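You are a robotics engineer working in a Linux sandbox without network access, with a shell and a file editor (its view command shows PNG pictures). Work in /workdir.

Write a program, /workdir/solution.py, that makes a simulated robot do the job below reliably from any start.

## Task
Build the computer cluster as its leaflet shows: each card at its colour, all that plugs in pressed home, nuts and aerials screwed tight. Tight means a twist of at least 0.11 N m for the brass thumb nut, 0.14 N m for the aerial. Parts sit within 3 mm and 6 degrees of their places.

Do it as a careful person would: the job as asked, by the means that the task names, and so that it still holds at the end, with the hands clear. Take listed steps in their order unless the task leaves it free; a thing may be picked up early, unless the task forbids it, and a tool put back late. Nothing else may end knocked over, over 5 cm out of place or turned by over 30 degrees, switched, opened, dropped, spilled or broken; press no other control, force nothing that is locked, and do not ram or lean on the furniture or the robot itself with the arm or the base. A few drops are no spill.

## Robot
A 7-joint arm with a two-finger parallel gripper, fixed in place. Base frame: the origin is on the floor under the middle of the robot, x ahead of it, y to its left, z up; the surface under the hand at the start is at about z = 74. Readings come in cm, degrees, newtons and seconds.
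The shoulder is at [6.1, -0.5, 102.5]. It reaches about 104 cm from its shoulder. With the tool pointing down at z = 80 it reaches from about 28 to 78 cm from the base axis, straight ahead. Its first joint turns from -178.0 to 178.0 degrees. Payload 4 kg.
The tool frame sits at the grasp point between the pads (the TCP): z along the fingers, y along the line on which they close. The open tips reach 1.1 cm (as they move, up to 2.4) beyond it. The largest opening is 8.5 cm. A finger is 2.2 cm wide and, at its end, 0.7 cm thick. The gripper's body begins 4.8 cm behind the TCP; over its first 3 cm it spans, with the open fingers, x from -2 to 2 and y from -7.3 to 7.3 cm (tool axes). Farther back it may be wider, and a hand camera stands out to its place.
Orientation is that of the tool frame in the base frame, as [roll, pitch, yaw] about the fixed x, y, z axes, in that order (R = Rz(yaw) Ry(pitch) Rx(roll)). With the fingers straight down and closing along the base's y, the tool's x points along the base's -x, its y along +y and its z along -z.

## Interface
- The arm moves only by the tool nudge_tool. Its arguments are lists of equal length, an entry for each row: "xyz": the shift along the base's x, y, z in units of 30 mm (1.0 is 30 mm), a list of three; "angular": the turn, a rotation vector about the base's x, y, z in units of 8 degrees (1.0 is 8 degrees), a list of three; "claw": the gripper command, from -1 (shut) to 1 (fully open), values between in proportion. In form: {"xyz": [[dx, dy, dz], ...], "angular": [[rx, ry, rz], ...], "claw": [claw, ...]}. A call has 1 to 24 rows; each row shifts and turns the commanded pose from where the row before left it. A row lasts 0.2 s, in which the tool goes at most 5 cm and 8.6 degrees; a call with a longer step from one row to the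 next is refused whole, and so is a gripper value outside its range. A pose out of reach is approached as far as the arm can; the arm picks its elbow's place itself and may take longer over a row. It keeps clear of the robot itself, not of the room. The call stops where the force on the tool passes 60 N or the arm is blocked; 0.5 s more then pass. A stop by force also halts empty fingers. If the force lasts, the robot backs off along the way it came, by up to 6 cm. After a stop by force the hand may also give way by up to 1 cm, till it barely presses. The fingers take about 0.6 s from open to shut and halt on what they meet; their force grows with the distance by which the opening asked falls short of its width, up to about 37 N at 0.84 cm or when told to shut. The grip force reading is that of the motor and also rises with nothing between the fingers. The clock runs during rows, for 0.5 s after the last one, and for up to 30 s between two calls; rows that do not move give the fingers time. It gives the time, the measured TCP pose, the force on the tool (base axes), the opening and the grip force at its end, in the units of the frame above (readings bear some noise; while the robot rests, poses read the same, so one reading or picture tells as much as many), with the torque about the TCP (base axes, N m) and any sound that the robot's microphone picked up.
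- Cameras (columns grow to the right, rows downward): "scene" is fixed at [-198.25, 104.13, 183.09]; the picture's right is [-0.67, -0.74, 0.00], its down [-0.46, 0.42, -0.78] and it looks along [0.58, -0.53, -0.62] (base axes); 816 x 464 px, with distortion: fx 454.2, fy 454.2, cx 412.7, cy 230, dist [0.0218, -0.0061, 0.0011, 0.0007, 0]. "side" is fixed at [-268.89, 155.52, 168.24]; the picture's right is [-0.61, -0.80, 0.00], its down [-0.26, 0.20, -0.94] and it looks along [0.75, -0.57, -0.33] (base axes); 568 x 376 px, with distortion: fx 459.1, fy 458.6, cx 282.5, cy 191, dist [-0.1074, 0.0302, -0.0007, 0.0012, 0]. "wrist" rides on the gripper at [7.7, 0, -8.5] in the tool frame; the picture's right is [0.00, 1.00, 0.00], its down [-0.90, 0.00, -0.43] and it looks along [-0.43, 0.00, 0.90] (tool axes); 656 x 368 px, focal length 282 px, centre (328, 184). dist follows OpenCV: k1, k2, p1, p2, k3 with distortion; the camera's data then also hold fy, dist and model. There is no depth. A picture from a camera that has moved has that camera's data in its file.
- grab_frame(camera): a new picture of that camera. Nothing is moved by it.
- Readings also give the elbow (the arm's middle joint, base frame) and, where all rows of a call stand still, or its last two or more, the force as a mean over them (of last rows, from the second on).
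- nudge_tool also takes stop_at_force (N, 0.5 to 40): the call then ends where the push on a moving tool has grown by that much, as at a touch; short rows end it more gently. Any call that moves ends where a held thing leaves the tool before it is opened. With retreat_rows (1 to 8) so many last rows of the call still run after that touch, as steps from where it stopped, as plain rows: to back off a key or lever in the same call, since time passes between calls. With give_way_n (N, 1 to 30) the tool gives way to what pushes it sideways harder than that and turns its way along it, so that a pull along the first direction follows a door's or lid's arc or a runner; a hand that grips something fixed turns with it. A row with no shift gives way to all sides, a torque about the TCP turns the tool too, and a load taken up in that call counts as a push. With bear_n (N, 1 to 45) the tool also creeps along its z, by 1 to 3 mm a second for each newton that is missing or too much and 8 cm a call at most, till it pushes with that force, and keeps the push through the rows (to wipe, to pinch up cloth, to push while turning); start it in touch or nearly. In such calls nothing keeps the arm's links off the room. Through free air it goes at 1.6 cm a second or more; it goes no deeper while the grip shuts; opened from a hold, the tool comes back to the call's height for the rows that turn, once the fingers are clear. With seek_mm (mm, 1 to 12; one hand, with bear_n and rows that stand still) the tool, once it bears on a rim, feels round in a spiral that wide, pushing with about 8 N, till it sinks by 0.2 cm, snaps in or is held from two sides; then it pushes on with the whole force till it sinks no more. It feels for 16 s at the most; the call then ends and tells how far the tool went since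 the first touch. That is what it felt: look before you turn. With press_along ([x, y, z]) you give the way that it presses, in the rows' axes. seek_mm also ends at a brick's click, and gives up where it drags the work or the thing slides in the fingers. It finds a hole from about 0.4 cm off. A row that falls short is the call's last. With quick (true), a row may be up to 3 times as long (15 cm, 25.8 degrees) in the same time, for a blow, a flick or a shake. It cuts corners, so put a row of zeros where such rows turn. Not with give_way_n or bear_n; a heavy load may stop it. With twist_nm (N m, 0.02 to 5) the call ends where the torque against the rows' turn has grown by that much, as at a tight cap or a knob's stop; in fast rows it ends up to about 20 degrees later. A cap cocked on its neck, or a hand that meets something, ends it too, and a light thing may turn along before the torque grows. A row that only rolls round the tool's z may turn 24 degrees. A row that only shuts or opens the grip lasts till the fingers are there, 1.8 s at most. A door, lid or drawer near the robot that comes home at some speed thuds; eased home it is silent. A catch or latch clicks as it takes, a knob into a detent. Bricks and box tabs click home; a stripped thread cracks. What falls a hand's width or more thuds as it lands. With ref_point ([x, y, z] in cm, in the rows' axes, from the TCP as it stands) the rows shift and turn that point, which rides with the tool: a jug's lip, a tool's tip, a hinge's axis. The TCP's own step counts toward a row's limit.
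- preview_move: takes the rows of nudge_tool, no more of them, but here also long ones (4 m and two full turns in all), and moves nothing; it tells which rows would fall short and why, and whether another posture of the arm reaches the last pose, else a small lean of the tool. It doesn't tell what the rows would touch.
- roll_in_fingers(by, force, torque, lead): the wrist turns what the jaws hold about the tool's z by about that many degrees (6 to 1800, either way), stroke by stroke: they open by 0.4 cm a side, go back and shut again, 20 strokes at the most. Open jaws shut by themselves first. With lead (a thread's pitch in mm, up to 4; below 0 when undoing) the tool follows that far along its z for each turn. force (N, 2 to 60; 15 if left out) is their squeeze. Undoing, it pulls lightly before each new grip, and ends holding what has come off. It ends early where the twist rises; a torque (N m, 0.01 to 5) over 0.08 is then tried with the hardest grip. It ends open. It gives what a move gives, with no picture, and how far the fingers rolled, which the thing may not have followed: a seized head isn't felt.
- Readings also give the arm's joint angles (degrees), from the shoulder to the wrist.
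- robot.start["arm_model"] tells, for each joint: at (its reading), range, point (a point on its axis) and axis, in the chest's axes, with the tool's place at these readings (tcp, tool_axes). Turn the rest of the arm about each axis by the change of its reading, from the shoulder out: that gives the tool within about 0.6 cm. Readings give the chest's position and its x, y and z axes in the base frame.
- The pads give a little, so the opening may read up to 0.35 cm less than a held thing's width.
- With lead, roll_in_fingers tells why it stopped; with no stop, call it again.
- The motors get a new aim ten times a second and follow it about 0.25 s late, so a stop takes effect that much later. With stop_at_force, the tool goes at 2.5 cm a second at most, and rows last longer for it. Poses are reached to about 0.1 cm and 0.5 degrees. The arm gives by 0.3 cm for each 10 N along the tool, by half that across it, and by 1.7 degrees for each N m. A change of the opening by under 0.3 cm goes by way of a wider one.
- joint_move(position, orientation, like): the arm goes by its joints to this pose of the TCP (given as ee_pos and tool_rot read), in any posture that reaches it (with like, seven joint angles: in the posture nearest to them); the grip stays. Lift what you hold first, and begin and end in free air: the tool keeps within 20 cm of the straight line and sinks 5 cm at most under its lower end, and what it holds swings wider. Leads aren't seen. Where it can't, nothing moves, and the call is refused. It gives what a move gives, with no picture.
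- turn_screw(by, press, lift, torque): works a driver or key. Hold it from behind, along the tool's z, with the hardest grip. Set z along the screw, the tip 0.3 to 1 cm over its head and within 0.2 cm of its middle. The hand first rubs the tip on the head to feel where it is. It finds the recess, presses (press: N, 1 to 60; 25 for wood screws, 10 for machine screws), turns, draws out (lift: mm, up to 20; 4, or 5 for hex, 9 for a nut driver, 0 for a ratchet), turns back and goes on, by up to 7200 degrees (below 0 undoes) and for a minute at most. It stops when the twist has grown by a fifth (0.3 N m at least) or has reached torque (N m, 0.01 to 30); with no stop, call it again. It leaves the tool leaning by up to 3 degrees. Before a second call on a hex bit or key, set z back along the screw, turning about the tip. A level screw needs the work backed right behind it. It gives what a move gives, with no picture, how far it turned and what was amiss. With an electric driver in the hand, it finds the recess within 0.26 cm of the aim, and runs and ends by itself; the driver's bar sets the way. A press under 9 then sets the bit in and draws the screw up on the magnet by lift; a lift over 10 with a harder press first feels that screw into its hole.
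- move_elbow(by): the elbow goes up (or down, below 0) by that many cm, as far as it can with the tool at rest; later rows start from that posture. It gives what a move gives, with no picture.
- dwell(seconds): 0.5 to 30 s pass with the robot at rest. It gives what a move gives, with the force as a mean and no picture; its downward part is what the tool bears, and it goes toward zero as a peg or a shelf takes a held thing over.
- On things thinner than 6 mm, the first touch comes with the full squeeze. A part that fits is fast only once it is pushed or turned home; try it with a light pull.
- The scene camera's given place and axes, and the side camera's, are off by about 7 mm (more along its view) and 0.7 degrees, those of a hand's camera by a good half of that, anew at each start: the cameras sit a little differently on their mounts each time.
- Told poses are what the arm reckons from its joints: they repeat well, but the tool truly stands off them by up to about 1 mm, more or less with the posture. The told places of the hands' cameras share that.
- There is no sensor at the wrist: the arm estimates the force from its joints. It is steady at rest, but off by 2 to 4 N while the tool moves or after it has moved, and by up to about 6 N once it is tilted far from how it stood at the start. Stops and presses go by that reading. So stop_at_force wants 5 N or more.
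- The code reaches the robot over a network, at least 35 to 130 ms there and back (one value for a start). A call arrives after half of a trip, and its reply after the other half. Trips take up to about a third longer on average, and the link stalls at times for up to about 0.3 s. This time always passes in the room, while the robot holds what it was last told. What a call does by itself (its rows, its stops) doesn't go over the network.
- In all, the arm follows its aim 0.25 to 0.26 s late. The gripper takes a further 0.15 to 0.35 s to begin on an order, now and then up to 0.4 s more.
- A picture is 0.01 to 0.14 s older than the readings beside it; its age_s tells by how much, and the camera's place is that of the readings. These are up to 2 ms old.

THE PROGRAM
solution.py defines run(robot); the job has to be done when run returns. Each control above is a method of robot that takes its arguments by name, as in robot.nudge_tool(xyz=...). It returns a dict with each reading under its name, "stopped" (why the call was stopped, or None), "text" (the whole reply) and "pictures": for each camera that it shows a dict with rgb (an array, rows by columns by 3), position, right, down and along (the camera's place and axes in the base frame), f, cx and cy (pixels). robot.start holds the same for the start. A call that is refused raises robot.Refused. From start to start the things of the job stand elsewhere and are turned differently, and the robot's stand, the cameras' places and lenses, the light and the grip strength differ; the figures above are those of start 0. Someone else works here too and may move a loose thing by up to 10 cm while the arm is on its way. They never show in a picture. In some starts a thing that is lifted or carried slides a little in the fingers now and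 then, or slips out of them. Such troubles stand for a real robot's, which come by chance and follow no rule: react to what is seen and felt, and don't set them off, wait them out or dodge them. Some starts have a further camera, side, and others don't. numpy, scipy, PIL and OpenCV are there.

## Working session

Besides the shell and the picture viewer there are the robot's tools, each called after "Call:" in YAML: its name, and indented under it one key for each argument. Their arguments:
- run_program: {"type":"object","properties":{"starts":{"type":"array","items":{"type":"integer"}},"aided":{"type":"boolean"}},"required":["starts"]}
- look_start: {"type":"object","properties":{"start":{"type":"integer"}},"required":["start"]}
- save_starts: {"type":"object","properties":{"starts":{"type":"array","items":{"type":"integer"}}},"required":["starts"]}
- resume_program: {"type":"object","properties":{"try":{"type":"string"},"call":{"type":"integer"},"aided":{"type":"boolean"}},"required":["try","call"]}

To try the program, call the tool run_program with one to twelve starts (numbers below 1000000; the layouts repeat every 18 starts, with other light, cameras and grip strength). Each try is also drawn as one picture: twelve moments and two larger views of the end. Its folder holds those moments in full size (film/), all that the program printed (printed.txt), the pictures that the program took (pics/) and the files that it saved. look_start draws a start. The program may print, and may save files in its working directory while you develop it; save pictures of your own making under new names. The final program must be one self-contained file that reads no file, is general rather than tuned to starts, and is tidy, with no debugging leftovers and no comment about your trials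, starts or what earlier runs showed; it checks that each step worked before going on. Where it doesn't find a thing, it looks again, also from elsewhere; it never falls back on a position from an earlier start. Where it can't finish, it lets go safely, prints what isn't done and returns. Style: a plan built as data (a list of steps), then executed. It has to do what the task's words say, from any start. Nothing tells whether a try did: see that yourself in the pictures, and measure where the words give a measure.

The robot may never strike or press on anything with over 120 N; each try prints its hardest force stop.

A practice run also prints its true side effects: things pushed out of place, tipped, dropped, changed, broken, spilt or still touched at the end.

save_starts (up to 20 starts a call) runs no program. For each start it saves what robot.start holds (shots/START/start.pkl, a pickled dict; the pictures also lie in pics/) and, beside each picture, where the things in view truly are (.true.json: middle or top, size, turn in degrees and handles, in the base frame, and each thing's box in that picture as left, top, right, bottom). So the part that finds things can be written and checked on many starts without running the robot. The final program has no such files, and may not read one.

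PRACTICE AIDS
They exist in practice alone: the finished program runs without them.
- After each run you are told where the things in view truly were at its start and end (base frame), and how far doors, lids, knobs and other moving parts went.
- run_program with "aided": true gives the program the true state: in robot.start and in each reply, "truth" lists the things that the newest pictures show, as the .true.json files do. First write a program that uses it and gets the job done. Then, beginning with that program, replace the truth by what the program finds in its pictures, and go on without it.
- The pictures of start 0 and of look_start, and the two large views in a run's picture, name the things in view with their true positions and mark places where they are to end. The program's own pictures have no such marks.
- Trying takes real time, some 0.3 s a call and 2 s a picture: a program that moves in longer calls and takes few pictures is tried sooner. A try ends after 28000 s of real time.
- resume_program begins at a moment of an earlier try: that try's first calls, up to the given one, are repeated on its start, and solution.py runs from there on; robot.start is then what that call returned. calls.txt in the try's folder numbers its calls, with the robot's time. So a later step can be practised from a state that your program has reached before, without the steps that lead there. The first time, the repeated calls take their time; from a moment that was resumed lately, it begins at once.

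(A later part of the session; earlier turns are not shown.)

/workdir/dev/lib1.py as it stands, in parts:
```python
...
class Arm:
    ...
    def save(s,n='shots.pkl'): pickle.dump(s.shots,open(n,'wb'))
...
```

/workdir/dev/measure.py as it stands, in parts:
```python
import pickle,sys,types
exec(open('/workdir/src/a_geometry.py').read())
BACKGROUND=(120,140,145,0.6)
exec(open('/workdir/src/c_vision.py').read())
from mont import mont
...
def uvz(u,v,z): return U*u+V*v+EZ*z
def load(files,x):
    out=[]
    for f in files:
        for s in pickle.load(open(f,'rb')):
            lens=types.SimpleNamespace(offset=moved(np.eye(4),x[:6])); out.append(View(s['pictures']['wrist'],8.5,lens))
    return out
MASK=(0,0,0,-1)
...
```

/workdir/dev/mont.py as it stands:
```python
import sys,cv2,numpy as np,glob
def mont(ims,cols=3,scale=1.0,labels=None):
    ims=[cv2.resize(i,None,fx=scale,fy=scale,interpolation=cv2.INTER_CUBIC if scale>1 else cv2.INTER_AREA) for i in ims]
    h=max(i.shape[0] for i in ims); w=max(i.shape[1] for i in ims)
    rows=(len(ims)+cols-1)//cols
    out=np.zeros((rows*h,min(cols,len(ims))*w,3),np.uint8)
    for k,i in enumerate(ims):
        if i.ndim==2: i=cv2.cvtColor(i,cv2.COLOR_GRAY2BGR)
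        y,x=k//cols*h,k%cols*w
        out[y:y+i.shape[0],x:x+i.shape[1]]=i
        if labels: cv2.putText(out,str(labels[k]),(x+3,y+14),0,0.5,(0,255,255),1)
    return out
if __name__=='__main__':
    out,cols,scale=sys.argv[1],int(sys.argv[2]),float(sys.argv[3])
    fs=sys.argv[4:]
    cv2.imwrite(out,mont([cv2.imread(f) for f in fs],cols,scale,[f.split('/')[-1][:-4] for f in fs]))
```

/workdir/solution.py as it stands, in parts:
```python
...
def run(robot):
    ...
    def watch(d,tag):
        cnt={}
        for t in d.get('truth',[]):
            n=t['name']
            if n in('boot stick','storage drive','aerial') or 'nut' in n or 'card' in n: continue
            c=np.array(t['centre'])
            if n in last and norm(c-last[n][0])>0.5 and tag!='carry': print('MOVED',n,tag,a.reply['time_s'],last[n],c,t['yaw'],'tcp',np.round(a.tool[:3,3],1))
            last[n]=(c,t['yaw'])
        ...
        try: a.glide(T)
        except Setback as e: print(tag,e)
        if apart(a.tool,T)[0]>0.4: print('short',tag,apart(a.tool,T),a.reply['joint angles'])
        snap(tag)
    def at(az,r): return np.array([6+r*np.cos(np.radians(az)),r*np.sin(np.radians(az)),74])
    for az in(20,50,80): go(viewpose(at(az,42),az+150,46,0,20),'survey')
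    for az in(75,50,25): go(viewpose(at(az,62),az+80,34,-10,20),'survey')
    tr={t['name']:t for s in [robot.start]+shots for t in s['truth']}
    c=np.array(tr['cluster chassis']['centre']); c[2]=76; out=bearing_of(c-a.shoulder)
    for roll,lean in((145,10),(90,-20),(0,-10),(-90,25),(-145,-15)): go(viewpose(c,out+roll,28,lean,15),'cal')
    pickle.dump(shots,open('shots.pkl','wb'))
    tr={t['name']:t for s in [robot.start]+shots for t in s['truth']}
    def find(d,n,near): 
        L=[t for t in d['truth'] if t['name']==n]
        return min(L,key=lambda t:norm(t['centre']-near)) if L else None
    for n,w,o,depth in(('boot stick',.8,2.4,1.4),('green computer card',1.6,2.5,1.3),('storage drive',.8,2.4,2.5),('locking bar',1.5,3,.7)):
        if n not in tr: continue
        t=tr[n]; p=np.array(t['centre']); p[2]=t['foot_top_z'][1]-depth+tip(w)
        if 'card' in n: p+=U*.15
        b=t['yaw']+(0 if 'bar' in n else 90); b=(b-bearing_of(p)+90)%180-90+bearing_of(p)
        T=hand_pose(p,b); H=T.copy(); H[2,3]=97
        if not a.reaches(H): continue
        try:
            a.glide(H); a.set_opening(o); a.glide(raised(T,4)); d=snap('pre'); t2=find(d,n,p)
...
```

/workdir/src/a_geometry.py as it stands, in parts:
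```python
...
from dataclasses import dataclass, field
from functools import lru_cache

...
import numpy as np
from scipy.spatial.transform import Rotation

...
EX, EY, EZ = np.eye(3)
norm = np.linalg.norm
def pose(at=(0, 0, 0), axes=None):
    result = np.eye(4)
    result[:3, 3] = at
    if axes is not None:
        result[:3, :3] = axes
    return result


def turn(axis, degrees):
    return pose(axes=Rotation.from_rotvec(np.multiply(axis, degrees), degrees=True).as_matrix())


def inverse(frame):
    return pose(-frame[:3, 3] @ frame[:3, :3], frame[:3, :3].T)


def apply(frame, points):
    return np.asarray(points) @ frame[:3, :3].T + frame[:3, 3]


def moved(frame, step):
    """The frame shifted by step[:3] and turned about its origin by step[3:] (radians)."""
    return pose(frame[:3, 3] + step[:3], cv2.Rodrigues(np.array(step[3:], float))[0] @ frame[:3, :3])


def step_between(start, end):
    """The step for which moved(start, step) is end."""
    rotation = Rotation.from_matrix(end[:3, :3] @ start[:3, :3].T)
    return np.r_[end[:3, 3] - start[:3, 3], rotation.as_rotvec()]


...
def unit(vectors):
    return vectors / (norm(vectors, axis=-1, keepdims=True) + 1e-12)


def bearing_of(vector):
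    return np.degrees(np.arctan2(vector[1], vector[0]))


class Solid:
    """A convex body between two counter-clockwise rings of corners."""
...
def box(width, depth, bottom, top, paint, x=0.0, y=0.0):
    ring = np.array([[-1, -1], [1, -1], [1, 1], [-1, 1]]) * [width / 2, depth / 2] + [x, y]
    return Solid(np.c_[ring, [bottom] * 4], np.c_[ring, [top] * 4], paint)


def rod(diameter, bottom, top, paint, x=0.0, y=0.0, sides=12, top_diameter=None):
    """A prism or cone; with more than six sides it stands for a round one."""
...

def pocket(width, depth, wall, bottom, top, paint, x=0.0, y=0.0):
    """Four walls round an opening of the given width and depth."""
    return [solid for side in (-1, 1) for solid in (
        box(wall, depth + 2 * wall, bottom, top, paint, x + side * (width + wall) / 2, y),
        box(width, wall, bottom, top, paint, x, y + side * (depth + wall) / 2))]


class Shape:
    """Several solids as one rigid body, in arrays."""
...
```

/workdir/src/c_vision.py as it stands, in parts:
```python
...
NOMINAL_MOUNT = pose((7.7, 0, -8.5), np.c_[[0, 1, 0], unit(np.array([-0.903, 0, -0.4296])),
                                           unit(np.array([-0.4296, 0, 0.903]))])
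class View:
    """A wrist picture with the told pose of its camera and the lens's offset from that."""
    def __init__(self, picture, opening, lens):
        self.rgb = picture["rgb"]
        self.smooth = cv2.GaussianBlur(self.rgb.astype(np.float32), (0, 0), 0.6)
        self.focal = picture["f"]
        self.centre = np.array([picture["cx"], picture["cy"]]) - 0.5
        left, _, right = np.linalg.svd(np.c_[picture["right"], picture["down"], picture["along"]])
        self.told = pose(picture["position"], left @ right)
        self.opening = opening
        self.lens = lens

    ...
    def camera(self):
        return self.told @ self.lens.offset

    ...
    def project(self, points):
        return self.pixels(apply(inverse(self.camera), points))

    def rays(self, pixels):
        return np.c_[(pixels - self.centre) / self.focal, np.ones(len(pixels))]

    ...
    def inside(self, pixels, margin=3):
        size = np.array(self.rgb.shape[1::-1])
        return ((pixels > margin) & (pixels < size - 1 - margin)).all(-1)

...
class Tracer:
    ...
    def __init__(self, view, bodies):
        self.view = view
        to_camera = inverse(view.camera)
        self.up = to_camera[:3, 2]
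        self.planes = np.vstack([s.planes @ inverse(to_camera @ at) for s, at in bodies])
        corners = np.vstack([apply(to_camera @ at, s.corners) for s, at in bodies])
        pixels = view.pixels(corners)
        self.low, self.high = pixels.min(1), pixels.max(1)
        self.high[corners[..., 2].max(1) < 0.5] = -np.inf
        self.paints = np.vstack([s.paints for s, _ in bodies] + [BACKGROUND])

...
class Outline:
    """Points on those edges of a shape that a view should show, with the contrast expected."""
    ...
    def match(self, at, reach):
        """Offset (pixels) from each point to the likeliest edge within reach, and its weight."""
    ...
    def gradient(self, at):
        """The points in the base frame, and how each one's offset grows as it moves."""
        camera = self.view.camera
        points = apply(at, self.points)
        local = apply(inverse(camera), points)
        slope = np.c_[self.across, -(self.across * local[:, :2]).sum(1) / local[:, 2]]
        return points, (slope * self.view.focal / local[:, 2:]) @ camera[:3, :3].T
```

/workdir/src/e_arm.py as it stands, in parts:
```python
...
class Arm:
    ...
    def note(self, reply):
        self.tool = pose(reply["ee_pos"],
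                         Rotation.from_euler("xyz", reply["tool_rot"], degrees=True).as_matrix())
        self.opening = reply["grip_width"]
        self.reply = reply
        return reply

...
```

View /workdir/v/a.png

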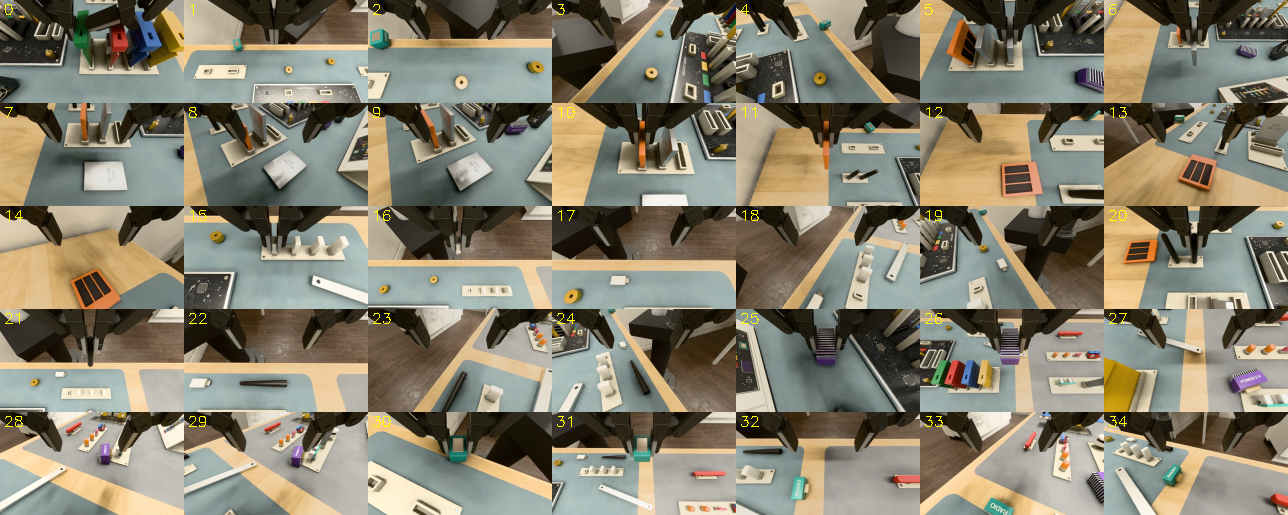

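View /workdir/runs/012_start4/film.png

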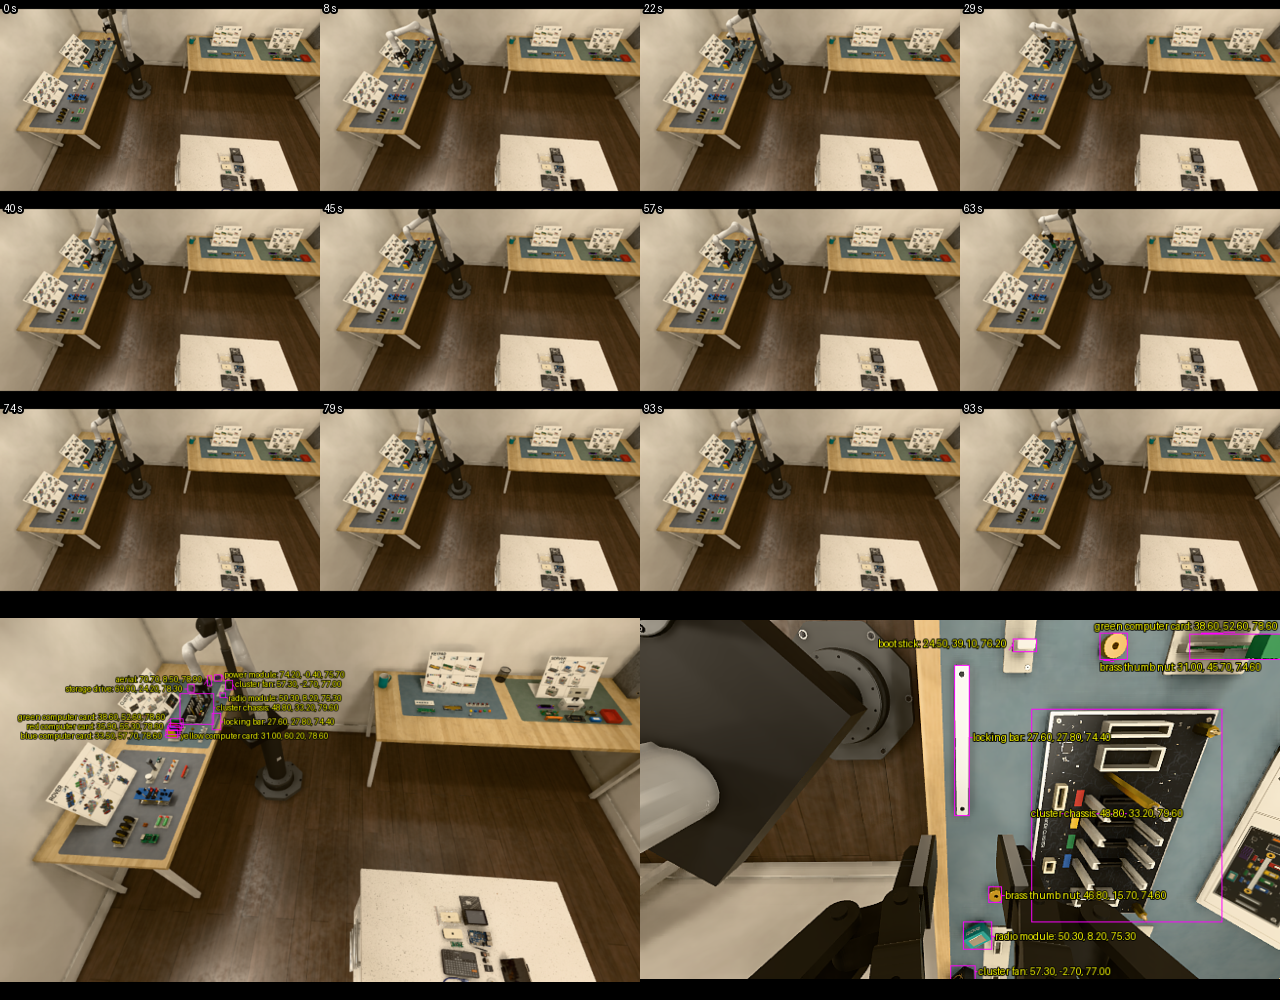

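```bash
cd /workdir/dev && rm -f ../v/a.png; cat > t2.py <<'E'
from measure import *
x=np.array([-0.2199,0.3006,0.1791,-0.0035,-0.0029,0.0004]); np.save('x11b.npy',x)
Vs=load(['/workdir/runs/003_start11/shots.pkl'],x); W=load(['/workdir/runs/004_start11/shots.pkl'],x)
sift=cv2.SIFT_create(); P=[]
for i,j in((1,4),(2,5),(4,7),(5,8),(7,8),(4,5)):
    a,b=Vs[i],Vs[j]; ka,da=sift.detectAndCompute(a.rgb,None); kb,db=sift.detectAndCompute(b.rgb,None)
    M=[m for m,n in cv2.BFMatcher().knnMatch(da,db,k=2) if m.distance<.6*n.distance]
    pa=np.array([ka[m.queryIdx].pt for m in M]); pb=np.array([kb[m.trainIdx].pt for m in M])
    X=cv2.triangulatePoints(inverse(a.camera)[:3],inverse(b.camera)[:3],a.rays(pa)[:,:2].T,b.rays(pb)[:,:2].T); X=(X[:3]/X[3]).T
    ok=(norm(a.project(X)-pa,axis=1)<1)&(X@V>68)&(X@V<120)&(X[:,2]>75); P.append(X[ok])
P=np.vstack(P); keep=np.ones(len(P),bool)
for t in(3,2,1,.5,.3):
    c=P[keep].mean(0); n=np.linalg.svd(P[keep]-c,full_matrices=False)[2][2]; keep=abs((P-c)@n)<t
n*=np.sign(n[2]); print(keep.sum(),'slope',np.degrees(np.arccos(n[2])))
ex=unit(np.cross(EZ,n)); ey=np.cross(n,ex); c=c-ey*(c[2]-74)/ey[2]; print('yaw',bearing_of(ex),c@U,c@V)
def rect(v,c,ex,ey,x0,x1,y0,y1,s,grid):
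    X,Y=np.meshgrid(np.arange(x0,x1,1/s),np.arange(y1,y0,-1/s)); px=v.project(c+X[...,None]*ex+Y[...,None]*ey)
    im=cv2.remap(v.rgb[...,::-1].copy(),px.astype(np.float32),None,cv2.INTER_CUBIC)
    for a in np.arange(x0,x1,grid):
        for b in np.arange(y0,y1,grid): cv2.circle(im,(int((a-x0)*s),int((y1-b)*s)),1,(0,0,255) if a==0 or b==0 else (0,255,0),-1)
    return im
ims=[rect(v,c,ex,ey,-35,35,-5,45,6,5) for v in(Vs[0],Vs[7],Vs[9])]
def best(L,c,nrm):
    sc=[(unit(v.camera[:3,3]-c)@nrm)/norm(v.camera[:3,3]-c)*(v.inside(v.project(c),30))*(v.project(c)[1]<230) for v in L]; return [L[k] for k in np.argsort(sc)[::-1]]
t=np.radians(2.7); up=EZ*np.cos(t)+U*np.sin(t)
c1=uvz(-30.53+5.4,59.37,74.41); c0=uvz(-30.53-5.4,59.37,74.41)
ims+=[rect(v,c1,V,up,-5,5,-1,10,32,1) for v in best(Vs+W,c1+EZ*4,U)[:2]]+[rect(v,c0,V,up,-5,5,-1,10,32,1) for v in best(Vs+W,c0+EZ*4,-U)[:1]]
cv2.imwrite('../v/a.png',mont(ims,3))
E
python t2.py
```

```text
1300 slope 60.26634979876536
yaw -35.99427646815442 -6.153358884293855 75.733452214609
```

View /workdir/v/a.png

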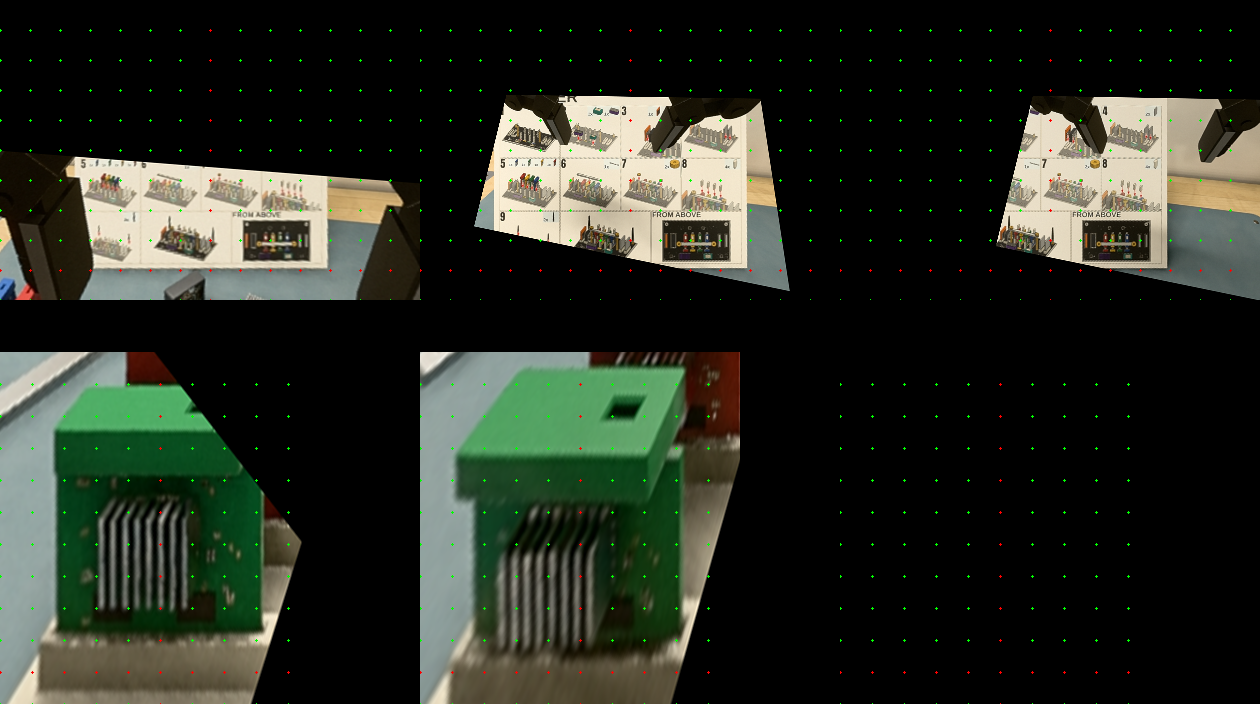

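```bash
cd /workdir && python - <<'E'
p='/workdir/src/a_geometry.py'
s=open(p).read()
s=s.replace('''def pocket(''','''def slab(width, section, paint):
    """A convex section in the y-z plane, drawn out along x."""
    ring = np.array(section)[ConvexHull(section).vertices]
    return Solid(*(np.c_[[side * width / 2] * len(ring), ring] for side in (-1, 1)), paint)


def pocket(''',1)
s=s.replace('from scipy.spatial.transform','from scipy.spatial import ConvexHull\nfrom scipy.spatial.transform')
s=s.replace('from functools import lru_cache','from functools import cached_property, lru_cache')
s+='''
    @cached_property
    def dots(self):
        """Points all along the edges."""
        return np.vstack([np.linspace(start, end, int(norm(end - start) / 0.35) + 1, endpoint=False)
                          for start, end in self.edges])

    def distance(self, points, limit):
        """How near the points come (below 0 if inside), or the limit if they stay farther off."""
        points = points[((points > self.low - limit) & (points < self.high + limit)).all(1)]
        point, solid = np.nonzero(((points[:, None] > self.corners.min(1) - limit)
                                   & (points[:, None] < self.corners.max(1) + limit)).all(2))
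        planes = self.planes[solid]
        outside = np.einsum("nfk,nk->nf", planes[..., :3], points[point]) + planes[..., 3]
        return outside.max(1).min(initial=limit)


def clearance(shape, at, bodies, limit=1.0):
    """The gap between a shape and bodies, which are (shape, pose) pairs, up to the limit."""
    for other, other_at in bodies:
        relative = inverse(other_at) @ at
        if norm(apply(relative, shape.middle) - other.middle) < shape.radius + other.radius + limit:
            limit = other.distance(apply(relative, shape.dots), limit)
            limit = shape.distance(apply(inverse(relative), other.dots), limit)
    return limit
'''
open(p,'w').write(s)
E
cat > dev/hand.py <<'E'
from measure import *
def finger_tip(opening): return np.sqrt(5.749**2-(opening/2-.55)**2)-3.3
def hand_shape(opening):
    y,z=opening/2,finger_tip(opening)
    sections=[(2.2,[(y,z),(y+.7,z),(y+.7,z-3.75),(y,z-3.75)]),
      (1.6,[(y+.65,z-.1),(y+1.2,z-.9),(y+1.55,z-3.4),(y+.65,z-3.75)]),
      (2.7,[(y+.3,z-3.8),(y+1.5,z-3.3),(y+3.1,z-4.1),(y+3.4,z-5.0),(y+.3,z-5.0)]),
      (3.9,[(y+.15,z-4.4),(y+.8,z-4.0),(y+1.4,z-4.4),(2.0,-8.5),(.6,-8.5)]),
      (2.7,[(y+1.4,z-5),(y+3.4,z-4.8),(6.4+opening*.11,-7.0),(6.4+opening*.11,-9.5),(2,-9.5)])]
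    S=[slab(w,np.array(s)*[side,1],MASK) for w,s in sections for side in(-1,1)]
    return Shape(S)
if __name__=='__main__':
    F=pickle.load(open('/workdir/runs/004_start11/fingers.pkl','rb')); Vs=load(['/workdir/runs/004_start11/fingers.pkl'],np.load('x11b.npy')); ims=[]
    for v,w in list(zip(Vs,(8.53,6.4,4.21,2.13,.84,0)))[::2]:
        im=cv2.resize((255*(v.rgb[...,::-1]/255.)**.45).astype(np.uint8),None,fx=2,fy=2,interpolation=cv2.INTER_CUBIC)
        sh=hand_shape(w); T=v.told@inverse(NOMINAL_MOUNT)
        for k,s in enumerate(sh.solids):
            p=v.project(apply(T,s.corners)); h=cv2.convexHull(((p+.5)*2-.5).astype(np.int32))
            cv2.polylines(im,[h],True,[(0,255,0),(0,0,255),(255,0,0),(0,255,255),(255,0,255)][k//2],1)
        ims.append(im[::-1,::-1][:380])
    cv2.imwrite('../v/a.png',mont(ims,1))
E
cd dev; rm -f ../v/a.png; python hand.py
```

```text
(no output)
```

View /workdir/v/a.png

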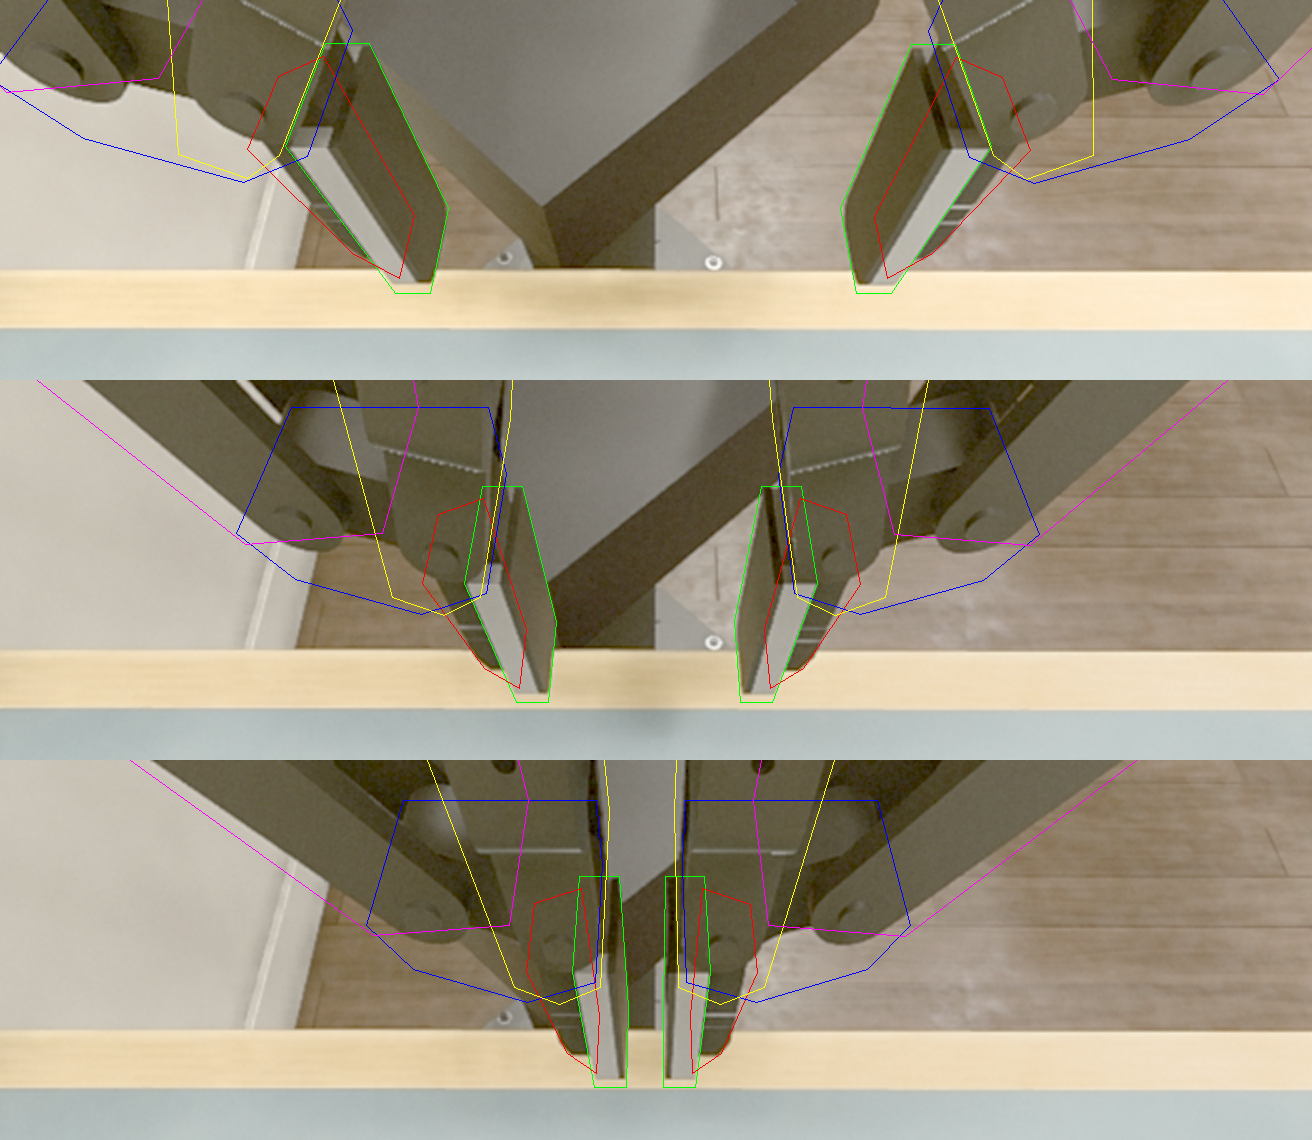

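```bash
cd /workdir && cat > src/b_models.py <<'E'

# ---------------------------------------------------------------- what the things look like

# A paint is a colour and how surely it shows as that; the hand's paint hides what is behind it.
BACKGROUND, HAND = (120, 140, 145, 0.6), (0, 0, 0, -1)
CREAM, WHITE, PAPER = (225, 220, 200, 1), (240, 238, 230, 1), (300, 290, 270, 0.8)
BOARD, BLACK, GRAPHITE = (50, 50, 50, 1), (25, 25, 25, 1), (70, 70, 72, 1)
SILVER, STEEL, FINS = (225, 225, 225, 0.4), (200, 205, 210, 0.2), (150, 140, 160, 0.2)
BRASS, ORANGE = (215, 165, 40, 0.7), (240, 125, 50, 1)
TEAL, PURPLE = (50, 170, 160, 1), (100, 50, 160, 1)
CARD_PAINTS = {"red": (200, 50, 50, 1), "yellow": (230, 185, 50, 1),
               "green": (50, 150, 85, 1), "blue": (50, 100, 190, 1)}

TABLE = 74.0
BOARD_TOP = 1.1
CARD_HEIGHT = 8.35
SLOTS = dict(zip(CARD_PAINTS, (-4.8, -1.6, 1.6, 4.8)))
POSTS = [(-7.8, -1.4), (7.8, -1.4)]
JACKS = [(-13.3, 7.4), (13.3, 7.4)]
ROUND = 0


@dataclass(eq=False)
class Kind:
    """A sort of thing. Its first solid is the one to grip; its origin is under its foot."""
    name: str
    shape: Shape
    symmetry: int = 2       # how often it is the same in a turn about z, or ROUND
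    jaws: tuple = ()        # its axes along which the fingers may close, the best first
    pockets: list = field(default_factory=list)     # of a rack: (kind, place) pairs

    def twins(self, step=15):
        """The turns about z that leave the thing as it is."""
        return [turn(EZ, angle) for angle in range(0, 360, 360 // self.symmetry if self.symmetry else step)]

    @cached_property
    def rests(self):
        """The poses in which it can rest on level ground, upright first."""
        if not self.jaws:
            return [pose()]
        planes = ConvexHull(self.shape.corners.reshape(-1, 3)).equations
        weight = self.shape.middle * 0.7 + self.shape.solids[0].corners.mean(0) * 0.3
        downs, rests = [-EZ], [pose()]
        for down, offset in zip(planes[:, :3], planes[:, 3]):
            foot = weight - down * (weight @ down + offset)
            known = max((apply(twin, downs) @ down).max() for twin in self.twins())
            if (planes[:, :3] @ foot + planes[:, 3]).max() < 1e-6 and known < 0.98:
                tip = Rotation.align_vectors(-EZ, down)[0].as_matrix()
                downs.append(down)
                rests.append(pose(-tip @ foot, tip))
        return rests


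def card_shape(paint):
    return Shape([box(1.6, 5.6, 6.95, CARD_HEIGHT, paint), box(0.16, 6.4, 0.75, 6.95, paint),
                  box(0.16, 4.0, 0, 0.75, BRASS, y=0.65), box(0.8, 2.6, 2.7, 5.3, FINS, x=0.48),
                  box(0.42, 1.03, 8, CARD_HEIGHT + 0.002, BLACK, y=1.4)])


def chassis_shape():
    solids = [box(29.4, 17.4, 0.9, BOARD_TOP, BOARD), box(30, 18, 0.5, 0.9, SILVER)]
    for colour, x in SLOTS.items():
        solids.append(box(2.2, 0.9, 1, BOARD_TOP + 0.01, CARD_PAINTS[colour], x, -4.3))
        solids += [box(0.9, 0.7, BOARD_TOP, 6.25, CREAM, x, y) for y in (-3.24, 3.24)]
    for place in POSTS:
        solids += [rod(1.1, BOARD_TOP, 9.6, BRASS, *place, sides=6), rod(0.48, 9.6, 11.2, SILVER, *place)]
    for place in JACKS:
        solids += [rod(1.3, BOARD_TOP, 3.0, BRASS, *place, sides=6), rod(0.5, 3.0, 4.1, SILVER, *place)]
    for width, depth, top, x, y in ((2.06, 6.06, 2.7, -10.2, 0), (0.86, 6.06, 2.7, -13.4, 0),
                                    (0.86, 5.46, 3.3, 10.4, 0), (0.86, 5.46, 3.3, 13.4, 0),
                                    (2.65, 0.65, 2.0, -5.2, -6.9), (1.45, 0.85, 2.0, 5.2, -6.9)):
        solids += pocket(width, depth, 0.32, BOARD_TOP, top, CREAM, x, y)
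    return Shape(solids)


def rack(name, plate, foot, wall_top, pockets, symmetry=2):
    """A plate with pockets, given as (kind, x, width, depth); one without a width is a peg."""
    solids = [plate]
    for _, x, width, depth in pockets:
        solids += (pocket(width, depth, 0.3, 0.35, wall_top, CREAM, x) if width
                   else [rod(depth, 0.35, wall_top, CREAM, x)])
    return Kind(name, Shape(solids), symmetry, pockets=[(p[0], pose((p[1], 0, foot))) for p in pockets])


POWER = Kind("power module", Shape([box(5.2, 2.6, 0.75, 2.6, PURPLE), box(4.8, 2.4, 2.6, 3.35, FINS),
                                    box(2.6, 0.6, 0, 0.75, BLACK)]), jaws=(1, 0))
RADIO = Kind("radio module", Shape([box(3.8, 2.4, 0.75, 2.55, TEAL), box(2.4, 1.5, 2.5, 2.56, STEEL),
                                    box(1.4, 0.8, 0, 0.75, BLACK)]), jaws=(1, 0))
FILTER = Kind("dust filter", Shape([box(0.8, 6, 0, 7, ORANGE)]
                                   + [box(0.81, 1.45, 0.6, 5.5, BLACK, y=y) for y in (-1.75, 0, 1.75)]),
              jaws=(0, 1))
FAN = Kind("fan", Shape([box(2, 6, 0, 6, GRAPHITE)]), jaws=(0, 1))
DRIVE = Kind("drive", Shape([box(0.8, 5.4, 0, 7.8, STEEL)]), jaws=(0, 1))
CARDS = {colour: Kind(f"{colour} card", card_shape(paint), 1, (0, 1))
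         for colour, paint in CARD_PAINTS.items()}
BAR = Kind("locking bar", Shape([box(17.4, 1.5, 0, 0.8, SILVER)]
                                + [rod(0.6, -0.002, 0.802, GRAPHITE, x) for x, _ in POSTS]), jaws=(1,))
NUT = Kind("thumb nut", Shape([rod(2.2, 0, 1.3, BRASS), rod(0.6, -0.002, 1.302, BLACK)]), ROUND, (0,))
STICK = Kind("boot stick", Shape([box(0.8, 1.6, 0.65, 3.4, WHITE), box(0.32, 0.9, 0, 0.65, STEEL)]),
             jaws=(0, 1))
AERIAL = Kind("aerial", Shape([rod(1.2, 2.5, 9, BLACK, top_diameter=0.8), rod(1.3, 0, 2.5, BLACK)]),
              ROUND, (0,))
CHASSIS = Kind("chassis", chassis_shape(), 1)
LEAFLET = Kind("leaflet", Shape([slab(42, [(0, 0.2), (15.5, 27), (15.7, 26.9), (0.2, 0.1)], PAPER)]), 1)
RACKS = [
    rack("card rack", box(15.6, 8.4, 0, 0.35, CREAM), 0.41, 1.7,
         [(CARDS[colour], x, 0.32, 6.6)
          for colour, x in zip(("yellow", "blue", "red", "green"), (-5.4, -1.8, 1.8, 5.4))], 1),
    rack("drive rack", box(15.7, 7.65, 0, 0.35, CREAM), 0.4, 1.7,
         [(DRIVE, -5.2, 0.9, 5.5), (DRIVE, -1.2, 0.9, 5.5), (FILTER, 2.8, 0.9, 6.1)], 1),
    rack("stick rack", box(14.6, 3, 0, 0.35, CREAM), 0.5, 1.15,
         [(STICK, x, 0.42, 1.0) for x in (-5.1, -1.7, 1.7, 5.1)]),
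    rack("aerial rack", box(8, 3, 0, 0.35, CREAM), 0.4, 1.3, [(AERIAL, x, 0, 0.45) for x in (-2, 2)]),
    rack("module rack", box(16.1, 4.4, 0, 0.35, CREAM), 0.45, 1.2,
         [(POWER, -4.2, 2.7, 0.7), (RADIO, 4.05, 1.5, 0.9)], 1),
]


def finger_tip(opening):
    """How far the finger tips reach beyond the TCP."""
    return np.sqrt(5.749 ** 2 - (opening / 2 - 0.55) ** 2) - 3.3


@lru_cache(maxsize=None)
def hand_shape(opening, whole=True):
    """The fingers with their links, and if whole also the palm, the wrist and the camera."""
    y, z, wide = opening / 2, finger_tip(opening), 6.4 + 0.11 * opening
    sections = [
        (2.2, [(y, z), (y + 0.7, z), (y + 0.7, z - 3.75), (y, z - 3.75)]),
        (1.6, [(y + 0.6, z - 0.1), (y + 1.2, z - 0.8), (y + 1.55, z - 3.4), (y + 0.6, z - 3.75)]),
        (1.6, [(y + 0.3, z - 3.8), (y + 1.5, z - 3.4), (y + 3.2, z - 4.5), (y + 0.3, z - 5.5)]),
        (3.3, [(y + 0.2, z - 4.4), (y + 0.9, z - 3.9), (y + 1.6, z - 4.3), (2.6, -8.5), (0.6, -8.5)]),
        (2.7, [(y + 1.4, z - 5), (y + 2.9, z - 4.4), (wide, -6.8), (wide, -9.5), (2, -9.5)])]
    solids = [slab(width, np.multiply(section, (side, 1)), HAND)
              for width, section in sections for side in (-1, 1)]
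    if whole:
        solids += [box(4, 6, -7.8, -4.8, HAND), box(7.6, 9, -12, -7.8, HAND),
                   box(6.2, 9.6, -12.5, -7.2, HAND, x=6.6), rod(10, -35, -12, HAND)]
    return Shape(solids)
E
python - <<'E'
p='/workdir/src/c_vision.py'
s=open(p).read()
s=s.replace('''        self.opening = opening
''','''        self.hand = hand_shape(round(opening, 1), False), self.told @ inverse(NOMINAL_MOUNT)
''')
s=s.replace('''        self.view = view
        to_camera = inverse(view.camera)
''','''        self.view = view
        bodies = bodies + [view.hand]
        to_camera = inverse(view.camera)
''')
s+='''

def fit(shape, at, views, others, slack, reaches=(4, 2.5, 1.5), axes=np.eye(3), lens_slack=None):
    """The pose near the given one at which the shape's edges lie on those in the views.

    Slack tells how far it may be off: three shifts and three turns (degrees) along the axes.
    With lens_slack the camera's offset on its mount is fitted too.
    """
    start, lens = at, views[0].lens
    spread = np.r_[slack, lens_slack or [1e-5] * 6] * np.tile(np.repeat([1, np.pi / 180], 3), 2)
    frame = block_diag(axes, axes, np.eye(6))
    stiffness = frame @ np.diag(spread ** -2) @ frame.T
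    for reach in reaches:
        rows = []
        for view in views:
            outline = Outline(view, shape, at, others)
            points, slope = outline.gradient(at)
            mount = view.told[:3, :3]
            rows.append(np.c_[slope, np.cross(points - at[:3, 3], slope), -slope @ mount,
                              np.cross(slope, points - view.camera[:3, 3]) @ mount,
                              np.transpose(outline.match(at, reach))])
        rows = np.vstack(rows)
        slopes, offsets, weights = rows[:, :12], rows[:, 12], rows[:, 13]
        home = np.r_[step_between(at, start), step_between(lens.offset, pose()) * bool(lens_slack)]
        step = np.zeros(12)
        for tolerance in reach * np.array([0.6, 0.4, 0.3, 0.25]):
            weighted = slopes.T * weights / (1 + ((offsets - slopes @ step) / tolerance) ** 2)
            step = np.linalg.solve(weighted @ slopes + stiffness, weighted @ offsets + stiffness @ home)
        at = moved(at, step[:6])
        if lens_slack:
            lens.offset = moved(lens.offset, step[6:])
    return at
'''
open(p,'w').write(s)
p='/workdir/src/a_geometry.py'
s=open(p).read()
s=s.replace('from scipy.spatial import ConvexHull','from scipy.linalg import block_diag\nfrom scipy.spatial import ConvexHull')
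open(p,'w').write(s)
E
cat > dev/D.py <<'E'
import pickle,sys,types,time,glob,os
os.environ.setdefault('OMP_NUM_THREADS','1'); os.environ.setdefault('OPENBLAS_NUM_THREADS','1')
for f in sorted(glob.glob('/workdir/src/*.py')): exec(compile(open(f).read(),f,'exec'))
from mont import mont
U=np.array([1,-1,0])/2**.5; V=np.array([1,1,0])/2**.5
np.set_printoptions(suppress=True,linewidth=200,precision=3)
def uvz(u,v,z): return U*u+V*v+EZ*z
STARTS=[0,1,2,3,4,5,6,8,9,10,12,13,14,15]
NAMES={'cluster chassis':CHASSIS,'dust filter':FILTER,'cluster fan':FAN,'locking bar':BAR,'boot stick':STICK,'storage drive':DRIVE,'power module':POWER,'radio module':RADIO,'brass thumb nut':NUT,'aerial':AERIAL,**{c+' computer card':k for c,k in CARDS.items()}}
def true_pose(t):
    k=NAMES[t['name']]; R=turn(EZ,t['yaw'])
    if 'card' in t['name']: R=R@turn(EY,2.7)
    if t['tilt']>80: R=R@turn(EX,90)
    return pose(t['centre'])@R@pose(-k.shape.middle if k is not CHASSIS else (0,0,-5.6))
def dataset(n,cal=True):
    S=pickle.load(open('/workdir/data/s%d.pkl'%n,'rb')); lens=types.SimpleNamespace(offset=pose())
    if cal: lens.offset=pickle.load(open('/workdir/data/cal.pkl','rb'))[n][0]
    Vs=[]; T=[]
    for s in S:
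        v=View(s['pictures']['wrist'],s['read']['grip_width'],lens); v.tag=s['tag']; v.truth=s['truth']; Vs.append(v)
        if v.tag in('survey','cal'):
            for t in s['truth']:
                if t['name'] in NAMES and not any(t['name']==q['name'] and norm(np.subtract(t['centre'],q['centre']))<1 for q in T): T.append(t)
    return Vs,[(NAMES[t['name']],true_pose(t)) for t in T]
def draw(v,bodies,others=[],scale=3,pad=12,reach=2,size=None):
    outs=[(Outline(v,s,a,bodies[:i]+bodies[i+1:]+others,3),a) for i,(s,a) in enumerate(bodies)]
    px=[v.project(apply(at,o.points)) for o,at in outs]; allp=np.vstack(px)
    if not len(allp): return np.zeros((10,10,3),np.uint8)
    lo=np.maximum(allp.min(0)-pad,0).astype(int); hi=(allp.max(0)+pad).astype(int); crop=v.rgb[lo[1]:hi[1],lo[0]:hi[0],::-1]
    if size: scale=min(size[0]/crop.shape[1],size[1]/crop.shape[0])
    im=cv2.resize(crop,None,fx=scale,fy=scale,interpolation=cv2.INTER_CUBIC); im=(255*(im/255.)**0.75).astype(np.uint8)
    for (o,at),p in zip(outs,px):
        off,w=o.match(at,reach)
        for q,a,b in zip(p,off,w): cv2.circle(im,tuple(np.round(((q-lo+.5)*scale-.5)*16).astype(int).tolist()),14,(0,255,0) if b>0 and abs(a)<.7 else (255,0,255),-1,cv2.LINE_AA,4)
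    return np.ascontiguousarray(im[::-1,::-1])
def show(ims,cols,labels=None,name='a'): cv2.imwrite('/workdir/v/%s.png'%name,mont(ims,cols,1,labels))
E
cat > dev/t3.py <<'E'
from D import *
out={}
for n in STARTS:
    Vs,T=dataset(n,False); true=[a for k,a in T if k is CHASSIS][0]; vs=[v for v in Vs if v.tag in('survey','cal')]; t=time.time()
    oth=[(k.shape,a) for k,a in T if k is not CHASSIS]
    LS=[.4,.4,.6,.5,.5,.5]
    a=fit(CHASSIS.shape,true,vs,oth,(1,1,.03,.1,.1,3),(8,6,4,3,2,1.5,1.5),lens_slack=LS); m=step_between(pose(),vs[0].lens.offset); out[n]=(vs[0].lens.offset,a); t=time.time()-t
    per=np.array([step_between(a,fit(CHASSIS.shape,a,[v],oth,(1,1,1,.01,.01,3),(2,1.5)))[:3] for v in vs[4:5]+vs[6:]])
    mz=(NOMINAL_MOUNT@vs[0].lens.offset)[2,3]
    b=fit(CHASSIS.shape,a,vs,oth,(1,1,1,.1,.1,3),(2,1.5,1.5,1.5),lens_slack=LS)
    print(n,m[:3],np.degrees(m[3:]),'err',step_between(true,a)[:3],'per view sd',per.std(0),'free z %.2f'%(b[2,3]-74),'%.1fs'%t)
    if n==4: show([draw(v,[(CHASSIS.shape,b)],oth,size=(1300,620)) for v in(vs[6],vs[8])],1)
pickle.dump(out,open('../data/cal.pkl','wb'))
E
cd dev; rm -f ../v/a.png; python t3.py
```

```text
0 [-0.236 -0.123 -0.252] [ 0.187 -0.071  0.185] err [ 0.008 -0.067 -0.072] per view sd [0.029 0.014 0.016] free z -0.11 1.5s
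1 [ 0.164 -0.107  0.324] [ 0.085  0.023 -0.332] err [-0.085  0.067 -0.007] per view sd [0.023 0.035 0.06 ] free z -0.02 1.3s
2 [-0.175  0.331  0.443] [-0.022 -0.093  0.002] err [-0.06   0.086 -0.02 ] per view sd [0.019 0.016 0.043] free z -0.03 1.4s
3 [-0.235 -0.218 -0.011] [-0.014 -0.369 -0.384] err [-0.001 -0.144 -0.005] per view sd [0.014 0.017 0.027] free z -0.01 1.3s
4 [-0.216 -0.27  -0.604] [-0.008 -0.409  0.245] err [-0.141  0.001 -0.057] per view sd [0.018 0.024 0.041] free z -0.08 1.5s
5 [0.096 0.371 0.916] [-0.174  0.014  0.366] err [-0.054  0.102 -0.055] per view sd [0.007 0.016 0.042] free z -0.10 1.2s
6 [ 0.342 -0.477  0.324] [-0.266 -0.115  0.016] err [-0.115 -0.237 -0.084] per view sd [0.015 0.034 0.05 ] free z -0.10 1.6s
8 [ 0.212 -0.138  0.122] [ 0.075 -0.548 -0.298] err [-0.01  -0.046 -0.052] per view sd [0.039 0.036 0.043] free z -0.07 1.6s
9 [ 0.182 -0.035  0.391] [ 0.124 -0.179  0.312] err [ 0.007  0.089 -0.091] per view sd [0.026 0.024 0.023] free z -0.12 1.8s
10 [ 0.428 -0.07   0.029] [0.24  0.068 0.304] err [-0.096  0.152 -0.037] per view sd [0.014 0.016 0.047] free z -0.06 1.6s
12 [-0.055 -0.009 -0.123] [-0.152 -0.644  0.025] err [-0.008 -0.104 -0.074] per view sd [0.006 0.037 0.029] free z -0.11 1.7s
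13 [ 0.664  0.23  -1.119] [-0.119  0.149  0.176] err [-0.103 -0.106  0.001] per view sd [0.024 0.024 0.052] free z 0.00 1.5s
14 [ 0.24  -0.061 -0.092] [ 0.041 -0.123  0.085] err [-0.002  0.105 -0.042] per view sd [0.024 0.013 0.054] free z -0.07 1.5s
15 [ 0.116 -0.078 -0.166] [ 0.188 -0.565 -0.044] err [-0.161  0.018 -0.033] per view sd [0.038 0.018 0.048] free z -0.05 1.7s
```

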